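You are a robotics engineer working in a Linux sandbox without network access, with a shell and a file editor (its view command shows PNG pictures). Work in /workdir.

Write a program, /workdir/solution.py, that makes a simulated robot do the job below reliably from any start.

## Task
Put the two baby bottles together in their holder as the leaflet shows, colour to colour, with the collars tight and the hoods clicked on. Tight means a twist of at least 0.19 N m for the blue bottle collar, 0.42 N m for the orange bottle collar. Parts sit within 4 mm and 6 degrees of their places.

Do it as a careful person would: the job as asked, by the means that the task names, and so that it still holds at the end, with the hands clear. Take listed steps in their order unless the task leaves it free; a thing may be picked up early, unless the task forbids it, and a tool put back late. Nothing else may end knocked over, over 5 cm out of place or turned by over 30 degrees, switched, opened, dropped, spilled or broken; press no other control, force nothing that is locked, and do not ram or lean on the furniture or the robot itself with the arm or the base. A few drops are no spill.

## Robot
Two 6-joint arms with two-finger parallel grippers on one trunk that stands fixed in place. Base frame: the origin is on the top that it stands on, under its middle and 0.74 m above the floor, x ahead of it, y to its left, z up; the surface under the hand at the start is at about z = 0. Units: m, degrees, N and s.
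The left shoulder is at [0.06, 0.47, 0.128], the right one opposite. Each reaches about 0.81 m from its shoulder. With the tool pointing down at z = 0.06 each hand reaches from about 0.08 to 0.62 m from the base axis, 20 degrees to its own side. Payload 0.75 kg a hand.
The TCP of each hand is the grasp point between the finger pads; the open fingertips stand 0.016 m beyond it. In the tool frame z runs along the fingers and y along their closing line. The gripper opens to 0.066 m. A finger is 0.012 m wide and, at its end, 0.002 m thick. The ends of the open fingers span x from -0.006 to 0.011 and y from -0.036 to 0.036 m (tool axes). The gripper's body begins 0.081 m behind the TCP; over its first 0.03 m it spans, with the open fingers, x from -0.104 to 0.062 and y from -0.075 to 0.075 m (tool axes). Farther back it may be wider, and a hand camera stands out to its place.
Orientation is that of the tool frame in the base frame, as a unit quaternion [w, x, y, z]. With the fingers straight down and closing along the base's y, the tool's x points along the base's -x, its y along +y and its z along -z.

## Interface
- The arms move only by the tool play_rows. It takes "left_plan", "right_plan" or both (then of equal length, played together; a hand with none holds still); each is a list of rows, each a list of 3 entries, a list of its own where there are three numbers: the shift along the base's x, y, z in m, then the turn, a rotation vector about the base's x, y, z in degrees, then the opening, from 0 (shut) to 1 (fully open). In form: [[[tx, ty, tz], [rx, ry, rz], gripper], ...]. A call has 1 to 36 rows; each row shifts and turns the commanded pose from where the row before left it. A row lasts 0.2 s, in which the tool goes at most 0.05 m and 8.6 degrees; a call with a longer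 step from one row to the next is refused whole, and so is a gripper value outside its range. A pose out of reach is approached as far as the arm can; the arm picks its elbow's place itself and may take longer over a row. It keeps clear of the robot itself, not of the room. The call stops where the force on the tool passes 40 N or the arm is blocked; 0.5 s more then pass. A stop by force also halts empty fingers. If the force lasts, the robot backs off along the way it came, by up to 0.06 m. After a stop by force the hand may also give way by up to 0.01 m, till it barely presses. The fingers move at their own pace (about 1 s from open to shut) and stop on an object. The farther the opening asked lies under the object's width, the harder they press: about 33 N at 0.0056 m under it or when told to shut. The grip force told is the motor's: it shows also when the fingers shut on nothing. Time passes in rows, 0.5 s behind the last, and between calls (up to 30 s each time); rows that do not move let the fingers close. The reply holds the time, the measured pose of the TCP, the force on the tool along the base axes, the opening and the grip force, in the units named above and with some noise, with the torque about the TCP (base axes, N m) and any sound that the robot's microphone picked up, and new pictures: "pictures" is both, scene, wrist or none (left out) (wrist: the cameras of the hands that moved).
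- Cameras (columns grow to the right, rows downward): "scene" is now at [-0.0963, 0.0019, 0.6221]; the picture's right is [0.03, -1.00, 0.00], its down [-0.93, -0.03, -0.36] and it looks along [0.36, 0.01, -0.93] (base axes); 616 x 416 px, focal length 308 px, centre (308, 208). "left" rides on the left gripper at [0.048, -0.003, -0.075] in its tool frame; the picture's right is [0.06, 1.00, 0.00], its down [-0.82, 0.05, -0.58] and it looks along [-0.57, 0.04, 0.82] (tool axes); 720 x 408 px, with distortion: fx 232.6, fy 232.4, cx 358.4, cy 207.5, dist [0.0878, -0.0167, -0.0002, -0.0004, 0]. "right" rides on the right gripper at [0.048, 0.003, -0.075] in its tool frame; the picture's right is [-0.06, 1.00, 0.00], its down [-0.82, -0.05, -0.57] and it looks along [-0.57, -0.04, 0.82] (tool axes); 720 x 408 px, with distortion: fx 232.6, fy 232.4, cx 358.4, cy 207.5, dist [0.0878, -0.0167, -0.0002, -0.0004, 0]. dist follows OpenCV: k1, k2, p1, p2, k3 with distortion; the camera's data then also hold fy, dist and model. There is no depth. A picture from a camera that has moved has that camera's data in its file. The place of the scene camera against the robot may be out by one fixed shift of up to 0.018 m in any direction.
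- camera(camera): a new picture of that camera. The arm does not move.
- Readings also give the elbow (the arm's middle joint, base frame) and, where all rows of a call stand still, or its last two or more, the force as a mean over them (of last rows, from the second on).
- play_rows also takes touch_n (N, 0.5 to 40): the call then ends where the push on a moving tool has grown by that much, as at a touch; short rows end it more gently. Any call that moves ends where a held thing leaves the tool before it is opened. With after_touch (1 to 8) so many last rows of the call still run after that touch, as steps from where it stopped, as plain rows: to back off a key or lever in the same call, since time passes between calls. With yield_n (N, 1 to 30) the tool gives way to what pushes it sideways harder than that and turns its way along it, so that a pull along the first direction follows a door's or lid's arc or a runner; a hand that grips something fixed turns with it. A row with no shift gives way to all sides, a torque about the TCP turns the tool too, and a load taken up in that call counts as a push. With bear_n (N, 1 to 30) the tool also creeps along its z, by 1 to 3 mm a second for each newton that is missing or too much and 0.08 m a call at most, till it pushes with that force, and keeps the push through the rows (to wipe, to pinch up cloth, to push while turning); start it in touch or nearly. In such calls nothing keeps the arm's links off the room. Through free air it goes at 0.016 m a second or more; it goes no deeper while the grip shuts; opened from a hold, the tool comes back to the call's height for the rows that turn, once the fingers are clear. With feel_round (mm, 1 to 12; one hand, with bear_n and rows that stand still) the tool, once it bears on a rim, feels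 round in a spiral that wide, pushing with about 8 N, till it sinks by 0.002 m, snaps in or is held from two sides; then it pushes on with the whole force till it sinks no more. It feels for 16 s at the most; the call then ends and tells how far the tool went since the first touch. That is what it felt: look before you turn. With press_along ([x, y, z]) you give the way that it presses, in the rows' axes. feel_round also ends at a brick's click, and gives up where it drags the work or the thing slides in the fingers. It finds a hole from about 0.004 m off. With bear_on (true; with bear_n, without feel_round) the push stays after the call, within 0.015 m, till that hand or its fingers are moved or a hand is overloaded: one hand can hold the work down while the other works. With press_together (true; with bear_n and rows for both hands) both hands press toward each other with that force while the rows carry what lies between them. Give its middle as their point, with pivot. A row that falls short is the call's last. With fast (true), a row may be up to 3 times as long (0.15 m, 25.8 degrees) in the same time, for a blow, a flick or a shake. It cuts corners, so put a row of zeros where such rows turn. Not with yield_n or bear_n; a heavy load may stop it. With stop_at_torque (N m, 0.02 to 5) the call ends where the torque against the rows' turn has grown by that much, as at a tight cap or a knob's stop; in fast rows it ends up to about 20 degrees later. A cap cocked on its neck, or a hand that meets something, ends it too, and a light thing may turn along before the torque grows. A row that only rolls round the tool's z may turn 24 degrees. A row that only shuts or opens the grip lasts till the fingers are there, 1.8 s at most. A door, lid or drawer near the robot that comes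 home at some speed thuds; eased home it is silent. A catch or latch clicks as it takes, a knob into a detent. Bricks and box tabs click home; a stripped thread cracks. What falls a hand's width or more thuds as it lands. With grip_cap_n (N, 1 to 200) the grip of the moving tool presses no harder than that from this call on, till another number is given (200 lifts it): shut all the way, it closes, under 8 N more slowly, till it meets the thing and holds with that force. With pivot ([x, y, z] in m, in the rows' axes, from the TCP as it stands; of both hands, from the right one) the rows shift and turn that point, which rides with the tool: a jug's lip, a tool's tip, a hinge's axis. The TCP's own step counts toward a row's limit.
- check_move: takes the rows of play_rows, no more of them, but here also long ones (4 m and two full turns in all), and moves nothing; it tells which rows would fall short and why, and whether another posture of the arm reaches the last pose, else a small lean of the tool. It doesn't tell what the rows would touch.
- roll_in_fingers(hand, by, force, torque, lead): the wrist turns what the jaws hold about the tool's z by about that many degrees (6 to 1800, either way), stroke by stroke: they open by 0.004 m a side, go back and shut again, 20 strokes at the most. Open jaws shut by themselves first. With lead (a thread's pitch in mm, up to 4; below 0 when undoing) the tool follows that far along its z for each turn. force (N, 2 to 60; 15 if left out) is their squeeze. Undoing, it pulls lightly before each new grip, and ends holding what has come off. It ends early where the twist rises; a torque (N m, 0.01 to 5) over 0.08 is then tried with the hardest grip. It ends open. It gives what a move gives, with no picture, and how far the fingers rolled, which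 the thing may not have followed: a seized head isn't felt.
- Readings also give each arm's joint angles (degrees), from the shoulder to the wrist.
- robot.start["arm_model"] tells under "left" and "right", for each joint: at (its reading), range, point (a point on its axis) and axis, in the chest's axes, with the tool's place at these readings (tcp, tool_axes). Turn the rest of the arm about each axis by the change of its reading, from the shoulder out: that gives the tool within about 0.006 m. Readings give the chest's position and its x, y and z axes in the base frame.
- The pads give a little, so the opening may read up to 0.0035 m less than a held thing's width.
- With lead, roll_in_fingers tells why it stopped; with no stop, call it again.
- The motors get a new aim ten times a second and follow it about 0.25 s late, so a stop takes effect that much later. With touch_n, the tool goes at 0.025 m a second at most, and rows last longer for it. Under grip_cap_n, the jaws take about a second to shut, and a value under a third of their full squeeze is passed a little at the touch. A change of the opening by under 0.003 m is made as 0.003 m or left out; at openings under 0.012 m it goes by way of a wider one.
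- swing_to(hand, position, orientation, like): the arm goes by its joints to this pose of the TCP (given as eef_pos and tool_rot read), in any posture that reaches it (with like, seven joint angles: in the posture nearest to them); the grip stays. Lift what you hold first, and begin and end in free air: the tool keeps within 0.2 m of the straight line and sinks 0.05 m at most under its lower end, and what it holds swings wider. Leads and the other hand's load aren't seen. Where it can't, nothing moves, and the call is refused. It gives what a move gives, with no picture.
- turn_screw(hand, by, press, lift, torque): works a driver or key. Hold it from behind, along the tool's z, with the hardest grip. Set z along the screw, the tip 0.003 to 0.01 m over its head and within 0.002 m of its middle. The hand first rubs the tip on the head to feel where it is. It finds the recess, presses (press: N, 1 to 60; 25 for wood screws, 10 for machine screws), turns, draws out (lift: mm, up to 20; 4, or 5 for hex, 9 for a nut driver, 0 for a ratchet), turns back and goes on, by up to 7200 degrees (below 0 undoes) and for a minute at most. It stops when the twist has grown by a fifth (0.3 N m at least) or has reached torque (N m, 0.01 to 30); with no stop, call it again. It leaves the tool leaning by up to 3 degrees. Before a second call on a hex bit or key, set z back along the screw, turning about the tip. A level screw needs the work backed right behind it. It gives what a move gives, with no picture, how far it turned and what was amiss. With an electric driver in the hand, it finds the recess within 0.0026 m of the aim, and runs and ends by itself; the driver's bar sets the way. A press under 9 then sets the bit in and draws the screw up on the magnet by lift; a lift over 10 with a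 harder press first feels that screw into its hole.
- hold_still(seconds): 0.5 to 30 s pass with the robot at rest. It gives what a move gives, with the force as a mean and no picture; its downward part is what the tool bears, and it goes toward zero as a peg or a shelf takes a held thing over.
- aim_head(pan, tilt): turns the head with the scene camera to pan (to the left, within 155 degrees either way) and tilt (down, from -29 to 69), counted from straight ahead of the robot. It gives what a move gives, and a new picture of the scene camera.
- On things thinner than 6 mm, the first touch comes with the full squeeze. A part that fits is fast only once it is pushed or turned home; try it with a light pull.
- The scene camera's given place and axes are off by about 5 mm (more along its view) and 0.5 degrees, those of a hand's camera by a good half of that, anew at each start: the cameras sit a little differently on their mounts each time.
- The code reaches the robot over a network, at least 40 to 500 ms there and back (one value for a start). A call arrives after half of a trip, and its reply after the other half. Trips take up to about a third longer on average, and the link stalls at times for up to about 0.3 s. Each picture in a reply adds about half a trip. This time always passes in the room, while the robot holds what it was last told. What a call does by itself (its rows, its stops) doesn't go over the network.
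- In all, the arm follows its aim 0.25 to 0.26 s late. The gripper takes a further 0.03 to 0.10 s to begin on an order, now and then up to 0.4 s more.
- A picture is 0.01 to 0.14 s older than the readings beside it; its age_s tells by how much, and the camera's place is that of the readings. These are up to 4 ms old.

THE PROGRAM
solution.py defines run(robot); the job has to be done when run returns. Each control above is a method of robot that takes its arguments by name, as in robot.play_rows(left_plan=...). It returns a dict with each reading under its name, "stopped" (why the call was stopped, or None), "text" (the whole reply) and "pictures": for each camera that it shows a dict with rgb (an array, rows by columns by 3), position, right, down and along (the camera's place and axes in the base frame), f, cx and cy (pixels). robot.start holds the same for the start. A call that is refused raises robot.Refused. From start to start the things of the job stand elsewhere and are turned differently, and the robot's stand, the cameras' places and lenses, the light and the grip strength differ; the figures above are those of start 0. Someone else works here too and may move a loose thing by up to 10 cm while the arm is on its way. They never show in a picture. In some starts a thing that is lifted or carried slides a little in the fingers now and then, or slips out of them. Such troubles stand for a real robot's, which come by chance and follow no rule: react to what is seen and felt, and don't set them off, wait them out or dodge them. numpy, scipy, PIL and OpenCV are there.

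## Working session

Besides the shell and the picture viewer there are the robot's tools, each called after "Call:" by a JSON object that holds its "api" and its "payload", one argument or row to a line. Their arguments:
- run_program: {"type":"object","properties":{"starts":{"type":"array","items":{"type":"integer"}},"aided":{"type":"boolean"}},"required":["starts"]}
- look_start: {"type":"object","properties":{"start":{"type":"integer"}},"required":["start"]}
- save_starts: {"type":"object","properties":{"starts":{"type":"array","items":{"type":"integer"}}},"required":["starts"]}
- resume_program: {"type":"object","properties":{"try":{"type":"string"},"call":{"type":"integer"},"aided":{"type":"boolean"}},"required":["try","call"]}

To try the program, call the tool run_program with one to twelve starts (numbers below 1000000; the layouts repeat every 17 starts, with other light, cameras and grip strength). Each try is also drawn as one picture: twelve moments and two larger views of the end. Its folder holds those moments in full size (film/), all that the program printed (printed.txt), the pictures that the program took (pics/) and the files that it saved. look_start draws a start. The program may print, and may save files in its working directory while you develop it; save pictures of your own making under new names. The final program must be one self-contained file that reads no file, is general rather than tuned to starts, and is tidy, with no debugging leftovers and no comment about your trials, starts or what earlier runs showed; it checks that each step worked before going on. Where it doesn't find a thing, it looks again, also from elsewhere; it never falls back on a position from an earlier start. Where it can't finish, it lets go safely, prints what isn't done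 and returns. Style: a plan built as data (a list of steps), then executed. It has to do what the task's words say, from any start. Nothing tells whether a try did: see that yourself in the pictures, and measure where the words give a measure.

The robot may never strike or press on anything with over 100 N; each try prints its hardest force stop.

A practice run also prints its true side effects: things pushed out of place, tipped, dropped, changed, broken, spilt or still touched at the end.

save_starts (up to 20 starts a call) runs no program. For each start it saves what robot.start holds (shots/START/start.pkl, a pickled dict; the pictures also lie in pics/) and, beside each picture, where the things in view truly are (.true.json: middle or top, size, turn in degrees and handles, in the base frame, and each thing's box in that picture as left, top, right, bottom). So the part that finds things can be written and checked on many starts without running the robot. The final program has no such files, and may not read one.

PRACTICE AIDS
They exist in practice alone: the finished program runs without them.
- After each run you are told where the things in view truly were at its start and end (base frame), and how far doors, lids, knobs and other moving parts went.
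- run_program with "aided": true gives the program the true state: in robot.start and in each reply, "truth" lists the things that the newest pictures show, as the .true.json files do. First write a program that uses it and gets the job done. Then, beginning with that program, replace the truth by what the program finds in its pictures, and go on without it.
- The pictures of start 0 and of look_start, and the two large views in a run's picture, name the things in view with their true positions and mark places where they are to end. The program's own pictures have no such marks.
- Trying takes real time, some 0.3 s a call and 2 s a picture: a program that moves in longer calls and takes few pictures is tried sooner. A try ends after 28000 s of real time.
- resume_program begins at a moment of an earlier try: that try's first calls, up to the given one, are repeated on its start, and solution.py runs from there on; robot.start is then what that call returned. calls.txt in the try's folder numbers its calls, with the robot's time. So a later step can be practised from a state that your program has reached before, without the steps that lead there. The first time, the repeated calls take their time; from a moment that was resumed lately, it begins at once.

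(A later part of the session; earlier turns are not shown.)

```bash
cd /workdir && cat src/e_arm.py src/f_room.py
```

```text
# ---------------------------------------------------------------- arms

LOWEST = np.radians([-172, -100, 15, -120, -102, -172])
HIGHEST = np.radians([172, 68, 170, 120, 123, 172])
STIFFNESS = np.array([43, 265, 227, 10, 37, 10.0])
SAG = np.radians([0, 0.15, 0.15, 0, 0, 0])
SLACK = np.radians([0.15, 0.12, 0.12, 0.25, 0.25, 0.25])
UPPER_ARM, FOREARM, HAND = np.array([0.05955, 0, 0.3]), 0.3, 0.1997
WIDEST = 0.066


def pointing(yaw, pitch=0.0):
    """Tool axes with the fingers leaning from straight down toward a heading."""
    return turn(yaw * Z) @ turn(-pitch * Y) @ np.diag([-1.0, 1, -1])


def steps_between(start, end, length, angle):
    return max(norm((end - start)[:3, 3]) / length, norm(turn_vector(end[:3, :3] @ start[:3, :3].T)) / angle)


def camera_pose(data):
    left, _, right = np.linalg.svd(np.array([data['right'], data['down'], data['along']], float).T)
    return frame(data['position'], left @ right)


def beads(start, end, radius, count):
    """Spheres (x, y, z, radius) along a line."""
    return np.c_[np.linspace(start, end, count), np.full(count, radius)]


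def hand_spheres(opening):
    half = opening / 2 / MM
    finger = [(3, 1, 9, 7), (3, 5, -5, 11), (1, 11, -24, 17), (0, 18, -48, 23), (0, 22, -75, 25)]
    rest = [(0, -48, -97, 30), (0, 0, -97, 30), (0, 48, -97, 30), (51, 0, -86, 14), (-82, 0, -112, 32),
            (-48, 0, -122, 30), (0, 0, -140, 42), (0, 0, -175, 40)]
    return np.array([(x, side * (half + y), z, r) for side in (1, -1) for x, y, z, r in finger] + rest) * MM


class Arm:
    """One arm with its hand and camera. Joint angles are true ones unless called read or aim."""

    def __init__(self, robot, belief, hand):
        self.robot, self.belief, self.hand = robot, belief, hand
        self.side = 1 if hand == 'left' else -1
        self.shoulder = np.array([0.06, 0.47 * self.side, 0.128])
        self.offset = belief.add(np.radians([1.2, 0.8, 0.8, 2.5, 2.5, 2.5]))
        self.flex = belief.add(np.radians([0, 0.1, 0.1, 0, 0.5, 0]))
        self.slack = belief.add(SLACK)
        self.camera, self.grasp = Body(belief, hand), Body(belief, 'grasp')
        self.fingers = [Body(belief, 'finger', finger_shape(side)) for side in (1, -1)]
        self.read, self.held, self.sounds = None, None, []
        self.grip, self.drift = 1.0, np.zeros((2, 6))
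        self.note(robot.start)
        self.aim, self.aim_sure = self.read - SAG * self.weight(self.read), False
        mount = inv(self.forward(self.read)[0]) @ camera_pose(robot.start['pictures'][hand])
        self.camera.attach(self, mount, spread(2.5, 2, 2.5, 0.25, 0.25, 0.25))

    def forward(self, joints):
        """The tool's pose, and a point on and the direction of each joint's axis."""
        sign = -self.side
        waist = turn(sign * joints[0] * Z)
        elbow = self.shoulder + waist @ turn(joints[1] * Y) @ UPPER_ARM
        forearm = waist @ turn((joints[1] + joints[2] - np.pi / 2) * Y) @ turn(sign * joints[3] * X)
        wrist = elbow + FOREARM * forearm[:, 0]
        tool = forearm @ turn((joints[4] + np.pi / 2) * Y) @ turn(sign * joints[5] * Z)
        points = np.array([self.shoulder, self.shoulder, elbow, wrist, wrist, wrist])
        axes = np.array([sign * Z, waist[:, 1], waist[:, 1], sign * forearm[:, 0], forearm[:, 1], sign * tool[:, 2]])
        return frame(wrist + HAND * tool[:, 2], tool), points, axes

    def inverse(self, pose, stretch=0.595):
        """Joint angles for a tool pose, or None where it is out of reach."""
        sign, wrist = -self.side, apply(pose, -HAND * Z) - self.shoulder
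        if not 0.1 < norm(wrist) < stretch:
            return None
        upper, crook = norm(UPPER_ARM), np.arctan2(UPPER_ARM[0], UPPER_ARM[2])
        bend = np.arccos((wrist @ wrist - upper ** 2 - FOREARM ** 2) / (2 * upper * FOREARM))
        lean = np.arctan2(norm(wrist[:2]), wrist[2]) - np.arctan2(FOREARM * np.sin(bend), upper + FOREARM * np.cos(bend))
        rest = (turn(heading(wrist) * Z) @ turn((lean + bend - np.pi / 2) * Y)).T @ pose[:3, :3]
        way = -1 if rest[2, 2] > 0 else 1
        joints = np.array([sign * heading(wrist), lean - crook, bend + crook,
                           sign * np.arctan2(way * rest[1, 2], -way * rest[2, 2]),
                           way * np.arccos(np.clip(rest[0, 2], -1, 1)),
                           sign * np.arctan2(way * rest[0, 1], -way * rest[0, 0])])
        return joints if (joints > LOWEST).all() and (joints < HIGHEST).all() else None

    def reach(self, pose):
        joints = self.inverse(pose)
        if joints is None:
            raise Trouble(f'the {self.hand} hand cannot reach there')
        return joints

    def weight(self, joints):
        """The torque of the arm's own weight on each joint."""
        tool, points, axes = self.forward(joints)
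        shoulder, elbow, wrist = points[1:4]
        masses = [(1, 0.8, 0.3 * shoulder + 0.7 * elbow), (2, 0.73, 0.37 * elbow + 0.63 * wrist),
                  (5, 0.72, apply(tool, [-0.017, 0, -0.1]))]
        return sum((np.arange(6) <= last) * np.cross(axes, centre - points)[:, 2] * -9.81 * mass
                   for last, mass, centre in masses)

    def errors(self, joints):
        mean = self.belief.mean
        return mean[self.offset] + mean[self.slack] + mean[self.flex] * self.weight(joints)

    def joints(self):
        mean = self.belief.mean
        return self.read + mean[self.offset] + mean[self.slack] + mean[self.flex] * self.load

    def pose(self):
        return self.forward(self.joints())[0]

    def twists(self):
        _, points, axes = self.forward(self.joints())
        twists = np.zeros((6, len(self.belief.mean)))
        twists[:, self.offset] = twists[:, self.slack] = np.c_[np.cross(points, axes), axes].T
        twists[:, self.flex] = twists[:, self.offset] * self.load
        return twists

    def spheres(self, joints):
        tool, points, _ = self.forward(joints)
        hand = hand_spheres(WIDEST)
        return np.r_[np.c_[apply(tool, hand[:, :3]), hand[:, 3]], beads(points[3], points[2], 0.042, 8),
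                     beads(points[2], (points[1] + points[2]) / 2, 0.045, 4)]

    def note(self, reply):
        """Takes over the readings; the tool's pose refines the rounded joint angles."""
        read = np.radians(np.delete(reply[self.hand + '_joint angles'], 2))
        tool, points, axes = self.forward(read)
        rotation = Rotation.from_quat(np.roll(reply[self.hand + '_tool_rot'], -1)).as_matrix()
        rates = np.r_[9 * np.cross(axes, tool[:3, 3] - points).T, axes.T, np.eye(6)]
        misses = np.r_[9 * (reply[self.hand + '_eef_pos'] - tool[:3, 3]), turn_vector(rotation @ tool[:3, :3].T), [0] * 6]
        read += np.linalg.lstsq(rates, misses, rcond=None)[0]
        if self.read is not None:
            keep = np.exp(-np.sqrt(abs(read - self.read) / (20 * DEG)))
            self.belief.fade(self.slack, keep, SLACK * np.sqrt(1 - keep ** 2))
        self.read, self.load = read, self.weight(read)
        self.opening = reply[self.hand + '_opening']
        self.twist = reply[self.hand + '_ft_torque'][2]
        self.sounds += [line for line in reply.get('text', '').splitlines() if line.startswith('heard')]
        for finger, side in zip(self.fingers, (1, -1)):
            finger.attach(self, frame(side * self.opening / 2 * Y), spread(0.2, 0.1, 0.2, 0.1, 0.1, 0.1))

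    def swing(self, aim):
        """Goes by the joints, which also tells the robot the aim outright."""
        pose = self.forward(aim)[0]
        reply = self.robot.swing_to(hand=self.hand, position=pose[:3, 3].tolist(),
                                    orientation=np.roll(Rotation.from_matrix(pose[:3, :3]).as_quat(), 1).tolist(),
                                    like=np.insert(np.degrees(aim), 2, 0).tolist())
        self.aim, self.aim_sure = aim, True
        self.check(reply)

    def check(self, reply):
        self.note(reply)
        short = any('out of reach' in key for key in reply)
        if reply['stopped'] or short:
            self.aim, self.aim_sure = self.read - short * SAG * self.load, False
            raise Trouble(reply['stopped'] or f'the {self.hand} hand fell short')

    def rows(self, aims):
        poses = [self.forward(aim)[0] for aim in [self.aim, *aims]]
        return {self.hand + '_plan': [
            [(b[:3, 3] - a[:3, 3]).tolist(), np.degrees(turn_vector(b[:3, :3] @ a[:3, :3].T)).round(7).tolist(), self.grip]
            for a, b in zip(poses, poses[1:])]}

    def send(self, aims, rest=1, **options):
        """Plays one row for each aim, then rows at rest."""
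        if not self.aim_sure:
            with suppress(self.robot.Refused):
                self.swing(self.aim)
        aims = aims + [aims[-1] if aims else self.aim] * rest
        for first in range(0, len(aims), 36):
            batch = aims[first:first + 36]
            reply = self.robot.play_rows(**self.rows(batch), **options)
            self.aim = batch[-1]
            self.check(reply)

    def clears_body(self, pose):
        """Asks the robot whether a tool pose, with some room round it, is clear of its own body."""
        shifts = [(0, 0, 40), (0, 0, -3), (4, 0, -3), (0, 4, -3), (-4, 0, -3), (0, -4, -3)]
        targets = [self.inverse(shifted(pose, np.array(shift) * MM)) for shift in shifts]
        if any(joints is None for joints in targets):
            return False
        aims = [self.aim_for(joints - self.errors(joints), np.zeros(6)) for joints in targets]
        way = list(np.linspace(self.aim, aims[0], 5)[1:-1])
        return 'body' not in self.robot.check_move(**self.rows(way + aims))['text']

    def aim_for(self, read, way):
        """The aim that brings soft, rubbing joints to these readings, each coming from one side."""
        load = self.weight(read)
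        friction = np.radians([0.1, 0.15 + 0.085 * abs(load[1]), 0.25, 0.14, 0.2, 0.1])
        return read - SAG * load + way * friction - self.drift[0] * (1 + way) / 2 - self.drift[1] * (1 - way) / 2

    def follow(self, path, free=True):
        """Goes through close joint positions. In free air it eases off at the end and learns from the miss."""
        read, way, aims = self.read, np.zeros(6), []
        for joints in path:
            wanted = joints - self.errors(joints)
            moves = abs(wanted - read) > 0.04 * DEG
            read, way = np.where(moves, wanted, read), np.where(moves, np.sign(wanted - read), way)
            aims.append(self.aim_for(read, way))
        self.send(aims + aims[-1:] * 2 + [self.aim_for(read, 0.3 * way)] * free)
        if free:
            self.drift += 0.3 * np.clip(self.read - read, -0.4 * DEG, 0.4 * DEG) * [way > 0, way < 0]

    def travel(self, corners):
        """Goes along straight lines in joint space, swinging past a straight wrist."""
        path, straight = [], False
        for start, end in zip(corners, corners[1:]):
            poses = [self.forward(joints)[0] for joints in np.linspace(start, end, 7)]
            count = int(6 * max(steps_between(a, b, 22 * MM, 5 * DEG) for a, b in zip(poses, poses[1:]))) + 3
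            for share in (1 - np.cos(np.linspace(0, np.pi, count))) / 2:
                joints = start + share * (end - start)
                if abs(joints[4]) < 12 * DEG:
                    straight = True
                elif straight:
                    if path:
                        self.follow(path)
                    self.swing(self.aim_for(joints - self.errors(joints), np.zeros(6)))
                    path, straight = [joints], False
                else:
                    path.append(joints)
        self.follow(path)

    def glide(self, goal, step=8 * MM, free=True):
        """Moves the tool in a straight line."""
        start = self.pose()
        shift, spin = goal[:3, 3] - start[:3, 3], turn_vector(goal[:3, :3] @ start[:3, :3].T)
        count = int(steps_between(start, goal, step, 4 * DEG)) + 1
        self.follow([self.reach(frame(start[:3, 3] + share * shift, turn(share * spin) @ start[:3, :3]))
                     for share in np.arange(1, count + 1) / count], free)

    def settle(self, goal, within, point=(0, 0, 0)):
        """Brings a point of the tool to its place; the wrist makes up the last small miss."""
        for _ in range(7):
            joints = self.joints()
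            tool, points, axes = self.forward(joints)
            miss = apply(goal, point) - apply(tool, point)
            if abs(miss[2]) > max(within, 1.2 * MM) or norm(miss[:2]) > within + 2 * MM \
                    or norm(turn_vector(goal[:3, :3] @ tool[:3, :3].T)) > 1.2 * DEG:
                self.glide(goal)
            elif norm(miss[:2]) > within:
                rates = np.cross(axes, apply(tool, point) - points)[3:5].T
                joints[3:5] += np.linalg.lstsq(rates * [[1], [1], [0.3]], miss * [1, 1, 0.3], rcond=None)[0]
                self.follow([joints])
            else:
                return

    def bear(self, poses, force):
        """Goes through tool poses while pushing down with about that force."""
        aims = []
        for pose, push in zip(poses, np.broadcast_to(force, len(poses))):
            joints = self.reach(pose)
            _, points, axes = self.forward(joints)
            give = np.cross(axes, pose[:3, 3] - points)[:, 2] * -push / STIFFNESS
            aims.append(self.aim_for(joints - self.errors(joints), np.zeros(6)) + give)
        self.send(aims, rest=2)

    def set_opening(self, opening, force=200):
        self.grip = opening / WIDEST
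        self.send([], rest=3, grip_cap_n=force)


# ---------------------------------------------------------------- the room

MAST = beads([0, 0, 0.06], [-0.15, 0, 0.6], 0.02, 30)
FEET = [((0, 0, 0), [(50, 0), (50, 40), (42, 75), (0, 75)])] + \
       [((0.06, y, 0), [(105, 0), (105, 20), (85, 20), (85, 90), (60, 90), (60, 160), (0, 160)]) for y in (0.47, -0.47)]
FIXED = np.concatenate([Shape(turned(profile, PLAIN)).cloud + place for place, profile in FEET])
FARTHEST = 0.58
STANDING = spread(8, 8, 0.1, 0.1, 0.1, 5)


def on_table(place):
    return -0.1 < place[0] < 0.62 and abs(place[1]) < 0.7


def resting(shape, place, rotation=np.eye(3)):
    """The pose of a shape that touches the table."""
    return frame([place[0], place[1], -(shape.points @ rotation[2]).min()], rotation)


def resting_turns(shape):
    return [turn(yaw * DEG * Z) for yaw in (range(0, 180, 12) if shape in (RING_SHAPE, HOLDER_SHAPE) else [0])]


class Room:
    """What the robot knows of the things around it, and how it looks and gets about."""

    def __init__(self, robot, shapes):
        self.robot, self.belief = robot, Belief()
        self.arms = [Arm(robot, self.belief, hand) for hand in ('left', 'right')]
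        self.head, self.probe = Body(self.belief, 'scene'), Body(self.belief, 'probe')
        self.head.attach(None, frame(), spread(10, 10, 12, 0.5, 0.5, 0.5))
        self.leaflet = Body(self.belief, 'leaflet', LEAFLET_SHAPE)
        self.things = {name: Body(self.belief, name, shape) for name, shape in shapes.items()}
        self.refuted = []

    def other(self, arm):
        return self.arms[arm is self.arms[0]]

    def known(self):
        return [thing for thing in [*self.things.values(), self.leaflet] if thing.known]

    def stack(self, thing):
        """A thing with all that sits on it."""
        return [thing] + [part for child in self.known() if child.parent is thing for part in self.stack(child)]

    def clouds(self, ignore=()):
        """Points on each thing that stands about."""
        return [apply(thing.pose(), thing.shape.cloud) for thing in self.known() if thing not in ignore]

    # looking

    def snap(self, arm=None):
        camera = arm.camera if arm else self.head
        reply = self.robot.camera(camera=camera.name)
        self.reply = reply  # DEV
        data = reply['pictures'][camera.name]
        if not arm:
            camera.base = camera_pose(data)
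        blinds = [MAST] + [other.spheres(other.joints()) for other in self.arms if other is not arm]
        return Picture(data, camera, np.concatenate(blinds))

    def shown(self, picture):
        return self.known() + (picture.camera.parent.fingers if picture.camera.parent else [])

    def look(self, arm=None, also=(), picture=None):
        """Takes a picture, by a hand or else by the head. Gives how well each thing in view fits."""
        picture, belief = picture or self.snap(arm), self.belief
        loose = [thing for thing in self.things.values() if not thing.parent]
        for thing in loose:
            thing.loosen(0.02 * STANDING)
        before = belief.mean.copy(), belief.cov.copy()
        fits = observe(belief, picture, self.shown(picture), also)
        moved = [thing for thing in loose if fits.get(thing, 1) < 0.7]
        found = self.spot(picture, [thing for thing in loose if not thing.known or fits.get(thing, 1) < 0.35])
        if moved or found:
            belief.mean, belief.cov = before
            earlier = {thing: (thing.pose(), thing.known) for thing in found}
            for thing in moved:
                thing.loosen(STANDING)
            for thing, pose in found.items():
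                thing.attach(None, pose, STANDING)
            fits = observe(belief, picture, self.shown(picture), also)
            for thing, (pose, known) in earlier.items():
                if fits.get(thing, 0) < 0.6:
                    thing.attach(None, pose, STANDING)
                    thing.known, fits[thing] = known, 0
        self.report(picture, fits)  # DEV
        return fits

    def try_at(self, view, shape, pixel, rotation):
        """Lays a shape on the table where a pixel shows it. Gives its overlap there, and that pose."""
        picture, overlap = view.picture, 0
        camera, pose = picture.camera.pose(), resting(shape, (0, 0), rotation)
        anchor, self.probe.shape = apply(pose, shape.coloured.mean(0)), shape
        for reach in (0.5, 0.1, 0):
            ray = camera[:3, :3] @ picture.rays(pixel)[0]
            distance = (camera[2, 3] - anchor[2]) / max(-ray[2], 1e-3)
            self.probe.base = shifted(pose, camera[:3, 3] + distance * ray - anchor)
            if distance < 0.05 or not on_table(self.probe.place()):
                return 0, pose
            if reach:
                match = view.match(self.probe, (reach * shape.radius * picture.focal[0] / distance) ** 2 * np.eye(2))
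                if not match or match[0] < 0.2:
                    return 0, pose
                overlap, pixel = match[0], pixel + match[1]
        return overlap, self.probe.base

    def spot(self, picture, things):
        """Looks for things among the coloured patches that nothing else explains. Gives their poses."""
        absent = [part for thing in things for part in self.stack(thing)]
        view = View(picture, [body for body in self.shown(picture) if body not in absent])
        offers, found = [], {}
        for thing in things:
            colour = thing.shape.colour
            for patch in picture.patches(colour):
                if np.isin(view.cast_others(None, picture.rays(patch))[1], (colour, PLAIN, CLEAR)).mean() < 0.5:
                    offers += [(*self.try_at(view, thing.shape, patch.mean(0), rotation), thing)
                               for rotation in resting_turns(thing.shape)]
        for overlap, pose, thing in sorted(offers, key=lambda offer: -offer[0]):
            if overlap > 0.4 and thing not in found:
                taken = [MAST[:1, :3]] + self.clouds(absent + [arm.held for arm in self.arms])
                taken += [apply(found[other], other.shape.cloud) for other in found]
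                taken += [[place] for shape, place in self.refuted if shape is thing.shape]
                if norm((np.concatenate(taken) - apply(pose, thing.shape.middle))[:, :2], axis=1).min() > 0.015:
                    found[thing] = pose
        return found

    def find_leaflet(self, picture):
        """Finds the leaflet by its lower edge, the longest bright one on the table."""
        ground = np.mgrid[0.15:0.5:0.003, -0.6:0.6:0.005, 0:1][..., 0].transpose(1, 2, 0)
        edge, best = np.float32([[-1] * 10 + [1] * 84 + [-1] * 10]), 35
        for yaw in np.radians(np.arange(-30, 30.1, 0.5)):
            places = ground @ turn(yaw * Z).T
            luma = sample(picture.channels, picture.project(apply(inv(picture.camera.pose()), places)))[..., 0]
            steps = ramp(luma[3:] / (luma[:-3] + 1), 1.05, 1.35) * (places[3:, :, 0] < 0.54)
            _, score, _, (column, row) = cv2.minMaxLoc(cv2.matchTemplate(steps, edge, cv2.TM_CCORR))
            if score > best:
                best = score
                self.leaflet.attach(None, frame(places[row + 1, column + 52], turn(yaw * Z)), np.zeros(6))
        self.leaflet.score = best  # DEV

    def find_turn(self, picture, thing):
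        """Finds roughly how a thing is turned about its own axis."""
        view, base, offers = View(picture, self.shown(picture)), thing.base, []
        for yaw in np.radians(np.arange(-90, 90, 5)):
            thing.base = base @ frame(rotation=turn(yaw * Z))
            offers.append(((view.match(thing, 4 * np.eye(2)) or [0])[0], thing.base))
        thing.base = max(offers, key=lambda offer: offer[0])[1]

    # getting about

    def clearance(self, arm, ignore=(), other_joints=None):
        """A function that tells how far the arm and its load are from all else, for given joint angles."""
        carried, other = self.stack(arm.held) if arm.held else [], self.other(arm)
        tree = cKDTree(np.concatenate([FIXED] + self.clouds([*ignore, *carried])))
        load = np.concatenate([np.zeros((0, 3))] + [apply(inv(arm.pose()) @ thing.pose(), thing.shape.cloud[::9])
                                                    for thing in carried if thing not in ignore])
        balls = np.r_[MAST, other.spheres(other.joints() if other_joints is None else other_joints)]

        def gap(joints):
            spheres = np.r_[arm.spheres(joints), np.c_[apply(arm.forward(joints)[0], load), np.full(len(load), 2 * MM)]]
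            centres = spheres[:, :3]
            apart = [tree.query(centres, distance_upper_bound=0.1)[0], FARTHEST - centres[:, 0],
                     centres[:, 2] + 0.02 * (spheres[:, 3] < 12 * MM),
                     (norm(centres[:, None] - balls[:, :3], axis=2) - balls[:, 3]).min(1)]
            return (np.min(apart, 0) - spheres[:, 3]).min()

        return gap

    def go(self, arm, pose):
        """Moves a hand to a pose along the lowest way that is clear."""
        start, goal, gap = arm.joints(), arm.reach(pose), self.clearance(arm)
        ends = [(arm.forward(joints)[0][:3, 3], gap(joints)) for joints in (start, goal)]

        def raised(joints, height, farthest=0.58):
            tool = arm.forward(joints)[0]
            tool[2, 3] = max(tool[2, 3], height)
            wrist = apply(tool, -HAND * Z) - arm.shoulder
            out = min(norm(wrist[:2]), np.sqrt(max(farthest ** 2 - wrist[2] ** 2, 0.04)))
            tool[:2, 3] += unit(wrist[:2]) * out - wrist[:2]
            found = arm.inverse(tool)
            return joints if found is None else found

        def shortfall(corners):
            worst = 0
            for a, b in zip(corners, corners[1:]):
                for joints in np.linspace(a, b, int(abs(b - a) @ [2, 2, 2, 1, 1, 0.5] / (4 * DEG)) + 2):
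                    place = arm.forward(joints)[0][:3, 3]
                    wanted = min(0.025, *[there - 2 * MM + 0.15 * norm(place - end) for end, there in ends])
                    worst = max(worst, wanted - gap(joints))
            return worst

        ways = [[start, goal]] + [[start, raised(start, z), raised(goal, z), goal] for z in (0.12, 0.16, 0.2, 0.24, 0.28)]
        ways += [[start, raised(start, z), raised(start, z, out), raised(goal, z, out), raised(goal, z), goal]
                 for z in (0.22, 0.3) for out in (0.48, 0.4)]
        tried = []
        for way in ways:
            tried.append(shortfall(way))
            if tried[-1] == 0:
                break
        self.log('go', arm.hand, pose[:3, 3], 'ways', np.array(tried) / MM, 'ends', ends[0][1], ends[1][1])  # DEV
        if min(tried) > 0.015:
            raise Trouble(f'no clear way for the {arm.hand} hand')
        way = ways[int(np.argmin(tried))]
        arm.travel(way[:1] + [b for a, b in zip(way, way[1:]) if abs(b - a).max() > 1e-6 or b is goal])

    def park(self, arm):
        pose = frame(arm.shoulder + [0.24, -0.04 * arm.side, 0.14], pointing(-10 * DEG * arm.side))
        if norm(arm.pose()[:3, 3] - pose[:3, 3]) > 0.03:
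            self.go(arm, pose)
```

```bash
cd /workdir && sed -n 1,300p src/g_job.py
```

```text
# ---------------------------------------------------------------- the job

@dataclass
class Part:
    """How a part is held and where it goes. Heights count from the part's origin or from its seat."""
    shape: Shape
    on: str             # the thing that it sits on
    seat: np.ndarray    # its final place on that
    rest: float         # how high it lies when only laid on
    entry: float        # the height at which it begins to go on
    clear: float        # the height at which it is free to move sideways
    grip: float         # where the fingers take it
    width: float        # the opening of the fingers on it
    squeeze: float
    twist: float = 0.0  # the twist that makes it tight, in N m


def part(shape, on, seat, sizes, squeeze=200, twist=0.0):
    return Part(shape, on, np.array(seat) * MM, *np.array(sizes) * MM, squeeze, twist)


def bottle_parts(name, colour, socket, twist):
    bottle = f'{name} bottle'
    return {
        bottle: part(bottle_shape(colour), 'holder', (socket, 0, 6), (0, 24, 24, 84, 53)),
        f'{name} teat': part(TEAT_SHAPE, bottle, (0, 0, 110), (0, 5, 5, 18, 26), squeeze=6),
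        f'{name} collar': part(collar_shape(colour), bottle, (0, 0, 104.5), (7.5, 15, 47, 11.5, 49), twist=twist),
        f'{name} hood': part(hood_shape(colour), bottle, (0, 0, 115), (1, 7, 37, 14, 47), squeeze=12),
    }


PARTS = {**bottle_parts('blue', BLUE, 60, 0.19), **bottle_parts('orange', ORANGE, -60, 0.42),
         'handle ring': part(RING_SHAPE, 'orange bottle', (0, 0, 98), (0, 17, 61, 3, 51))}
PAD = np.array([3, 0, 8]) * MM
FINGERTIP = np.array([3.5, 0, 16]) * MM
YAWS = np.radians(np.arange(-180, 180, 15))
PITCHES = np.radians([0, 10, 20, 30, -10, -20])
SLIDING = spread(2, 0.3, 2, 0.5, 2, 1)
WOBBLING = spread(1, 1, 0.5, 1, 1, 0)
NUDGES = np.array([(0, 0, 0), (0, 0, 0), (2, 0, 0), (-2, 0, 0), (4.5, 0, 0), (-4.5, 0, 0), (0, 1.5, 0), (0, -1.5, 0)]) * MM
VANTAGES = [(0.14, 0.12, 55), (0.02, 0.2, 95), (0.16, 0.27, 130), (0.1, 0.3, 30), (0.2, 0.17, 175), (0.12, 0.42, 70)]


def grip_pose(height, yaw, pitch, point=PAD):
    """The tool's pose, in a thing's frame, with one of its points on the thing's axis."""
    return frame(height * Z, pointing(yaw, pitch)) @ frame(-point)


def strain(arm, gap, pose, back, farthest=0.583):
    """How awkward a tool pose is together with one some way back; infinite where either is impossible."""
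    total = 0
    for tool in (pose, shifted(pose, back)):
        joints = arm.inverse(tool, farthest)
        room = -1 if joints is None or abs(joints[4]) < 16 * DEG or abs(joints[5]) > 163 * DEG else gap(joints)
        if room < 0:
            return np.inf
        stretch = norm(apply(tool, -HAND * Z) - arm.shoulder)
        total += ramp(stretch, 0.55, 0.583) + 4 * ramp(room, 0.02, 0) ** 2 + joints[3] ** 2 + 0.05 * joints[5] ** 2
    return total


class Job:
    """The steps of the plan and what they share."""

    def __init__(self, robot):
        shapes = {name: part.shape for name, part in PARTS.items()}
        self.room = Room(robot, {'holder': HOLDER_SHAPE, 'mug': MUG_SHAPE, **shapes})
        self.robot, self.arms, self.things = robot, self.room.arms, self.room.things
        self.done = set()

    # finding

    def overlook(self):
        """Takes the empty hands out of the way and looks at the whole table."""
        for arm in self.arms:
            if not arm.held:
                self.room.park(arm)
        self.room.look()

    def scan(self, ahead, inward, yaw):
        """Looks over the table with each hand in turn."""
        for arm in self.arms:
            place = arm.shoulder + [ahead, -inward * arm.side, 0.1]
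            self.room.go(arm, frame(place, pointing(-yaw * DEG * arm.side)))
            self.room.look(arm)
            if inward > 0.25:
                self.room.park(arm)

    def search(self, things):
        for vantage in VANTAGES:
            if all(thing.known for thing in things):
                break
            self.scan(*vantage)
        for thing in things:
            if not thing.known:
                self.room.refuted.clear()
                raise Trouble(f'the {thing.name} is nowhere to be seen')

    def survey(self, _):
        room = self.room
        room.find_leaflet(room.snap())
        self.overlook()
        for arm in self.arms:
            room.look(arm, also=arm.fingers)
        for vantage in VANTAGES[:3]:
            self.scan(*vantage)
        room.find_leaflet(room.snap())
        self.search([self.things[name] for name in ['holder', *PARTS]])
        blue, orange = self.things['blue teat'], self.things['orange teat']
        if blue.place()[1] < orange.place()[1]:
            blue.name, orange.name = orange.name, blue.name
            self.things.update({teat.name: teat for teat in (blue, orange)})

    def see(self, arm, thing, moved=0.02):
        """Looks by a hand and insists that a thing is where it should be."""
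        expected = thing.place()
        if self.room.look(arm).get(thing, 0) < 0.5:
            thing.loosen(STANDING if not thing.parent else 4 * WOBBLING)
            if self.room.look(arm).get(thing, 0) < 0.4:
                self.lose(thing)
                raise Trouble(f'the {thing.name} is not where it was')
        if norm(thing.place() - expected) > moved:
            raise Trouble(f'the {thing.name} has moved')

    def lose(self, thing):
        self.room.refuted.append((thing.shape, apply(thing.pose(), thing.shape.middle)))
        thing.parent, thing.known = None, False
        self.done -= {step for step in self.done if step[1] == thing.name}

    # taking and putting

    def routes(self, thing, start, end):
        """The ways for one hand to carry a thing between two poses, as (strain, arm, grip), the best first."""
        part, routes = PARTS[thing.name], []
        yaws = (0, np.pi) if part.shape is RING_SHAPE else YAWS
        for arm in self.arms:
            gap = self.room.clearance(arm, self.column(thing))
            for pitch in PITCHES:
                grips = [grip_pose(part.grip + PAD[0] * abs(np.sin(pitch)), yaw, pitch) for yaw in yaws]
                give = min(strain(arm, gap, end @ grip, (part.clear + 0.01) * Z) for grip in grips)
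                if give < np.inf:
                    routes += [(give + strain(arm, gap, start @ grip, 0.06 * Z) + 3 * pitch ** 2, arm, grip) for grip in grips]
        return sorted((route for route in routes if route[0] < np.inf), key=lambda route: route[0])

    def column(self, thing):
        """A part with the bottle that it belongs on and all on that: what the fingers may come close to."""
        on = PARTS[thing.name].on
        return self.room.stack(thing) + ([] if on == 'holder' else self.room.stack(self.things[on]))

    def free_spots(self, thing):
        """Poses for a thing on the table between the arms, the roomiest first."""
        tree = cKDTree(np.concatenate([FIXED] + self.room.clouds([thing]))[:, :2])
        places = np.mgrid[0:0.37:0.02, -0.3:0.31:0.02].reshape(2, -1).T
        room = tree.query(places)[0] - abs(thing.shape.points[:, 0]).max()
        spots = []
        for i in np.argsort(0.08 * abs(places[:, 1]) - np.minimum(room, 0.05)):
            if room[i] > 0.015 and all(norm(places[i] - spot) > 0.07 for spot in spots):
                spots.append(places[i])
        return [resting(thing.shape, spot, turn(90 * DEG * Z)) for spot in spots[:4]]

    def choose(self, thing, seat):
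        """The hand and grip to take a thing with, and a place to change grips at if that is needed."""
        direct = self.routes(thing, thing.pose(), seat)
        offers = [(*route, None) for route in direct]
        for relay in (False, True):
            if relay:
                for spot in self.free_spots(thing):
                    for onward, _, _ in self.routes(thing, spot, seat)[:1]:
                        offers += [(cost + onward + 2, arm, grip, spot) for cost, arm, grip in self.routes(thing, thing.pose(), spot)]
            offers.sort(key=lambda offer: offer[0])
            while offers and (relay or offers[0][0] < 3):
                cost, arm, grip, spot = offers[0]
                self.room.log('offer', thing.name, cost, arm.hand, 'pitch', (np.pi - tilt(grip)) / DEG, 'spot', None if spot is None else spot[:2, 3])  # DEV
                if arm.clears_body(thing.pose() @ grip):
                    return arm, grip, spot
                offers = [offer for offer in offers if offer[1] is not arm or not np.allclose(offer[2], grip)]
        raise Trouble(f'no hand can take the {thing.name}')

    def reach_round(self, arm, thing, grip, back=0.06 * Z):
        """Brings the open fingers round a thing, looking on the way."""
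        self.room.go(arm, shifted(thing.pose() @ grip, back))
        self.see(arm, thing)
        arm.settle(shifted(thing.pose() @ grip, 0.85 * back), 2 * MM, PAD)
        arm.glide(shifted(thing.pose() @ grip, 4 * MM * unit(back)))
        self.see(arm, thing, moved=6 * MM)
        arm.settle(thing.pose() @ grip, MM, PAD)

    def close(self, arm, thing):
        part = PARTS[thing.name]
        arm.set_opening(0, part.squeeze)
        self.room.log('closed', thing.name, arm.opening)  # DEV
        if abs(arm.opening - part.width) > 5 * MM:
            raise Trouble(f'the fingers missed the {thing.name}')

    def take(self, arm, thing, grip):
        part = PARTS[thing.name]
        self.reach_round(arm, thing, grip)
        self.close(arm, thing)
        held = inv(arm.pose()) @ thing.pose() @ frame(part.grip * Z)
        lean = turn(np.arctan2(held[0, 2], held[2, 2]) * Y)
        arm.grasp.attach(arm, frame(held[:3, 3] * [1, 0, 1], lean), spread(1, 0.3, 0.7, 0.5, 0.7, 2))
        thing.attach(arm.grasp, frame(-part.grip * Z), np.zeros(6))
        if part.squeeze < 20:
            thing.shape = part.shape.squashed(min(1, (arm.opening + 0.5 * MM) / (part.width + 2.5 * MM)))
        arm.held = thing
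        arm.glide(shifted(arm.pose(), 0.04 * Z))

    def check_hold(self, arm, target):
        """Looks how the thing lies in the fingers, and where its target is."""
        picture = self.room.snap(arm)
        for play in (0.4, 1.5, 4):
            arm.grasp.loosen(play * SLIDING)
            fits = self.room.look(arm, picture=picture)
            if fits.get(arm.held, 0) > 0.75:
                break
        if fits.get(arm.held, 0) < 0.4:
            raise Trouble(f'the {arm.held.name} does not show in the fingers')
        if target and fits.get(target, 1) < 0.5:
            self.see(arm, target)

    def put(self, arm, target, seat, entry=0.0, clear=0.02):
        """Lowers the held thing to a pose on a target, or on the table, and lets go."""
        thing, room = arm.held, self.room

        def tool_at(height, yaw, nudge=NUDGES[0]):
            pose = (target.pose() if target else frame()) @ seat @ frame(height * Z, turn(yaw * Z))
            tool = pose @ inv(thing.pose()) @ arm.pose()
            return shifted(tool, tool[:3, :3] @ nudge * [1, 1, 0])

        def settle(height, within, nudge=NUDGES[0]):
            arm.settle(tool_at(height, yaw, nudge), within, apply(inv(arm.pose()), thing.place()))

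        def hover():
            gap = room.clearance(arm, self.column(thing) if target else [thing])
            costs = {yaw: strain(arm, gap, tool_at(0, yaw), (clear + 0.008) * Z, 0.59)
                     for yaw in ((0, np.pi) if thing.shape is RING_SHAPE else YAWS)}
            for yaw in sorted(costs, key=costs.get):
                if costs[yaw] < np.inf and arm.clears_body(tool_at(0, yaw)):
                    room.go(arm, tool_at(clear + 0.012, yaw))
                    return yaw
            raise Trouble(f'the {thing.name} cannot be put down in this grip')

        def lower(nudge):
            for height in np.linspace(entry, -2 * MM, int(entry / (7 * MM)) + 2)[1:]:
                arm.glide(tool_at(height, yaw, nudge), step=2 * MM, free=False)
                left = arm.pose()[2, 3] - tool_at(0, yaw)[2, 3]
                room.log('lower', height / MM, 'left', left / MM, 'off', (arm.pose() - tool_at(0, yaw))[:2, 3] / MM)  # DEV
                if left > height + 4.5 * MM:
                    break
            return left

        for _ in range(3):
            yaw = hover()
            if target:
                target.loosen(WOBBLING if target.parent else 0.3 * STANDING)
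            self.check_hold(arm, target)
            if norm((tool_at(0, yaw) - arm.pose())[:2, 3]) < 0.012:
                break
        if clear > entry:
            settle(clear + 5 * MM, 2 * MM)
        settle(entry + 5 * MM, 2 * MM)
        for nudge in NUDGES:
            self.check_hold(arm, target)
            settle(entry + 2.5 * MM, 0.6 * MM if target else 3 * MM, nudge)
            if lower(nudge) < 2 * MM or not target:
                break
            arm.glide(tool_at(entry + 5 * MM, yaw), step=3 * MM)
        else:
            raise Trouble(f'the {thing.name} does not go in')
        arm.glide(shifted(arm.pose(), 0.3 * MM * Z), free=False)
        self.let_go(arm)
        thing.attach(target, seat, spread(1, 1, 2, 2, 2, 3) if target else STANDING)
        self.see(arm, thing)
        arm.glide(shifted(arm.pose(), 0.045 * Z))

    def let_go(self, arm):
        if arm.held:
            arm.held.shape, arm.held = PARTS[arm.held.name].shape, None
        arm.set_opening(WIDEST)

    def confirm(self, thing, height):
        """Insists that a part was seen upright and that high over its seat."""
        part, local = PARTS[thing.name], thing.local()
        miss = local[:3, 3] - part.seat - height * Z
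        self.room.log('confirm', thing.name, miss / MM, tilt(local) / DEG)  # DEV
        if norm(miss[:2]) > 3 * MM or abs(miss[2]) > 2 * MM or tilt(local) > 4.5 * DEG:
            raise Trouble(f'the {thing.name} does not sit right')
        play = np.array([1, 1, 0]) * (part.on == 'holder' or part.shape is RING_SHAPE)
        pose = frame(part.seat + height * Z + play * miss, turn(heading(local[:, 0]) * (part.shape is RING_SHAPE) * Z))
        thing.attach(thing.parent, pose, spread(0.5, 0.5, 0.3, 0.3, 0.3, part.shape is RING_SHAPE))

    def fit(self, name):
        """Takes a part and lays it in its place."""
        thing, part, target = self.things[name], PARTS[name], self.things[PARTS[name].on]
        seat = frame(part.seat + part.rest * Z)
        for _ in range(4):
            self.overlook()
            self.search([thing, target])
            arm, grip, spot = self.choose(thing, target.pose() @ seat)
            self.take(arm, thing, grip)
```

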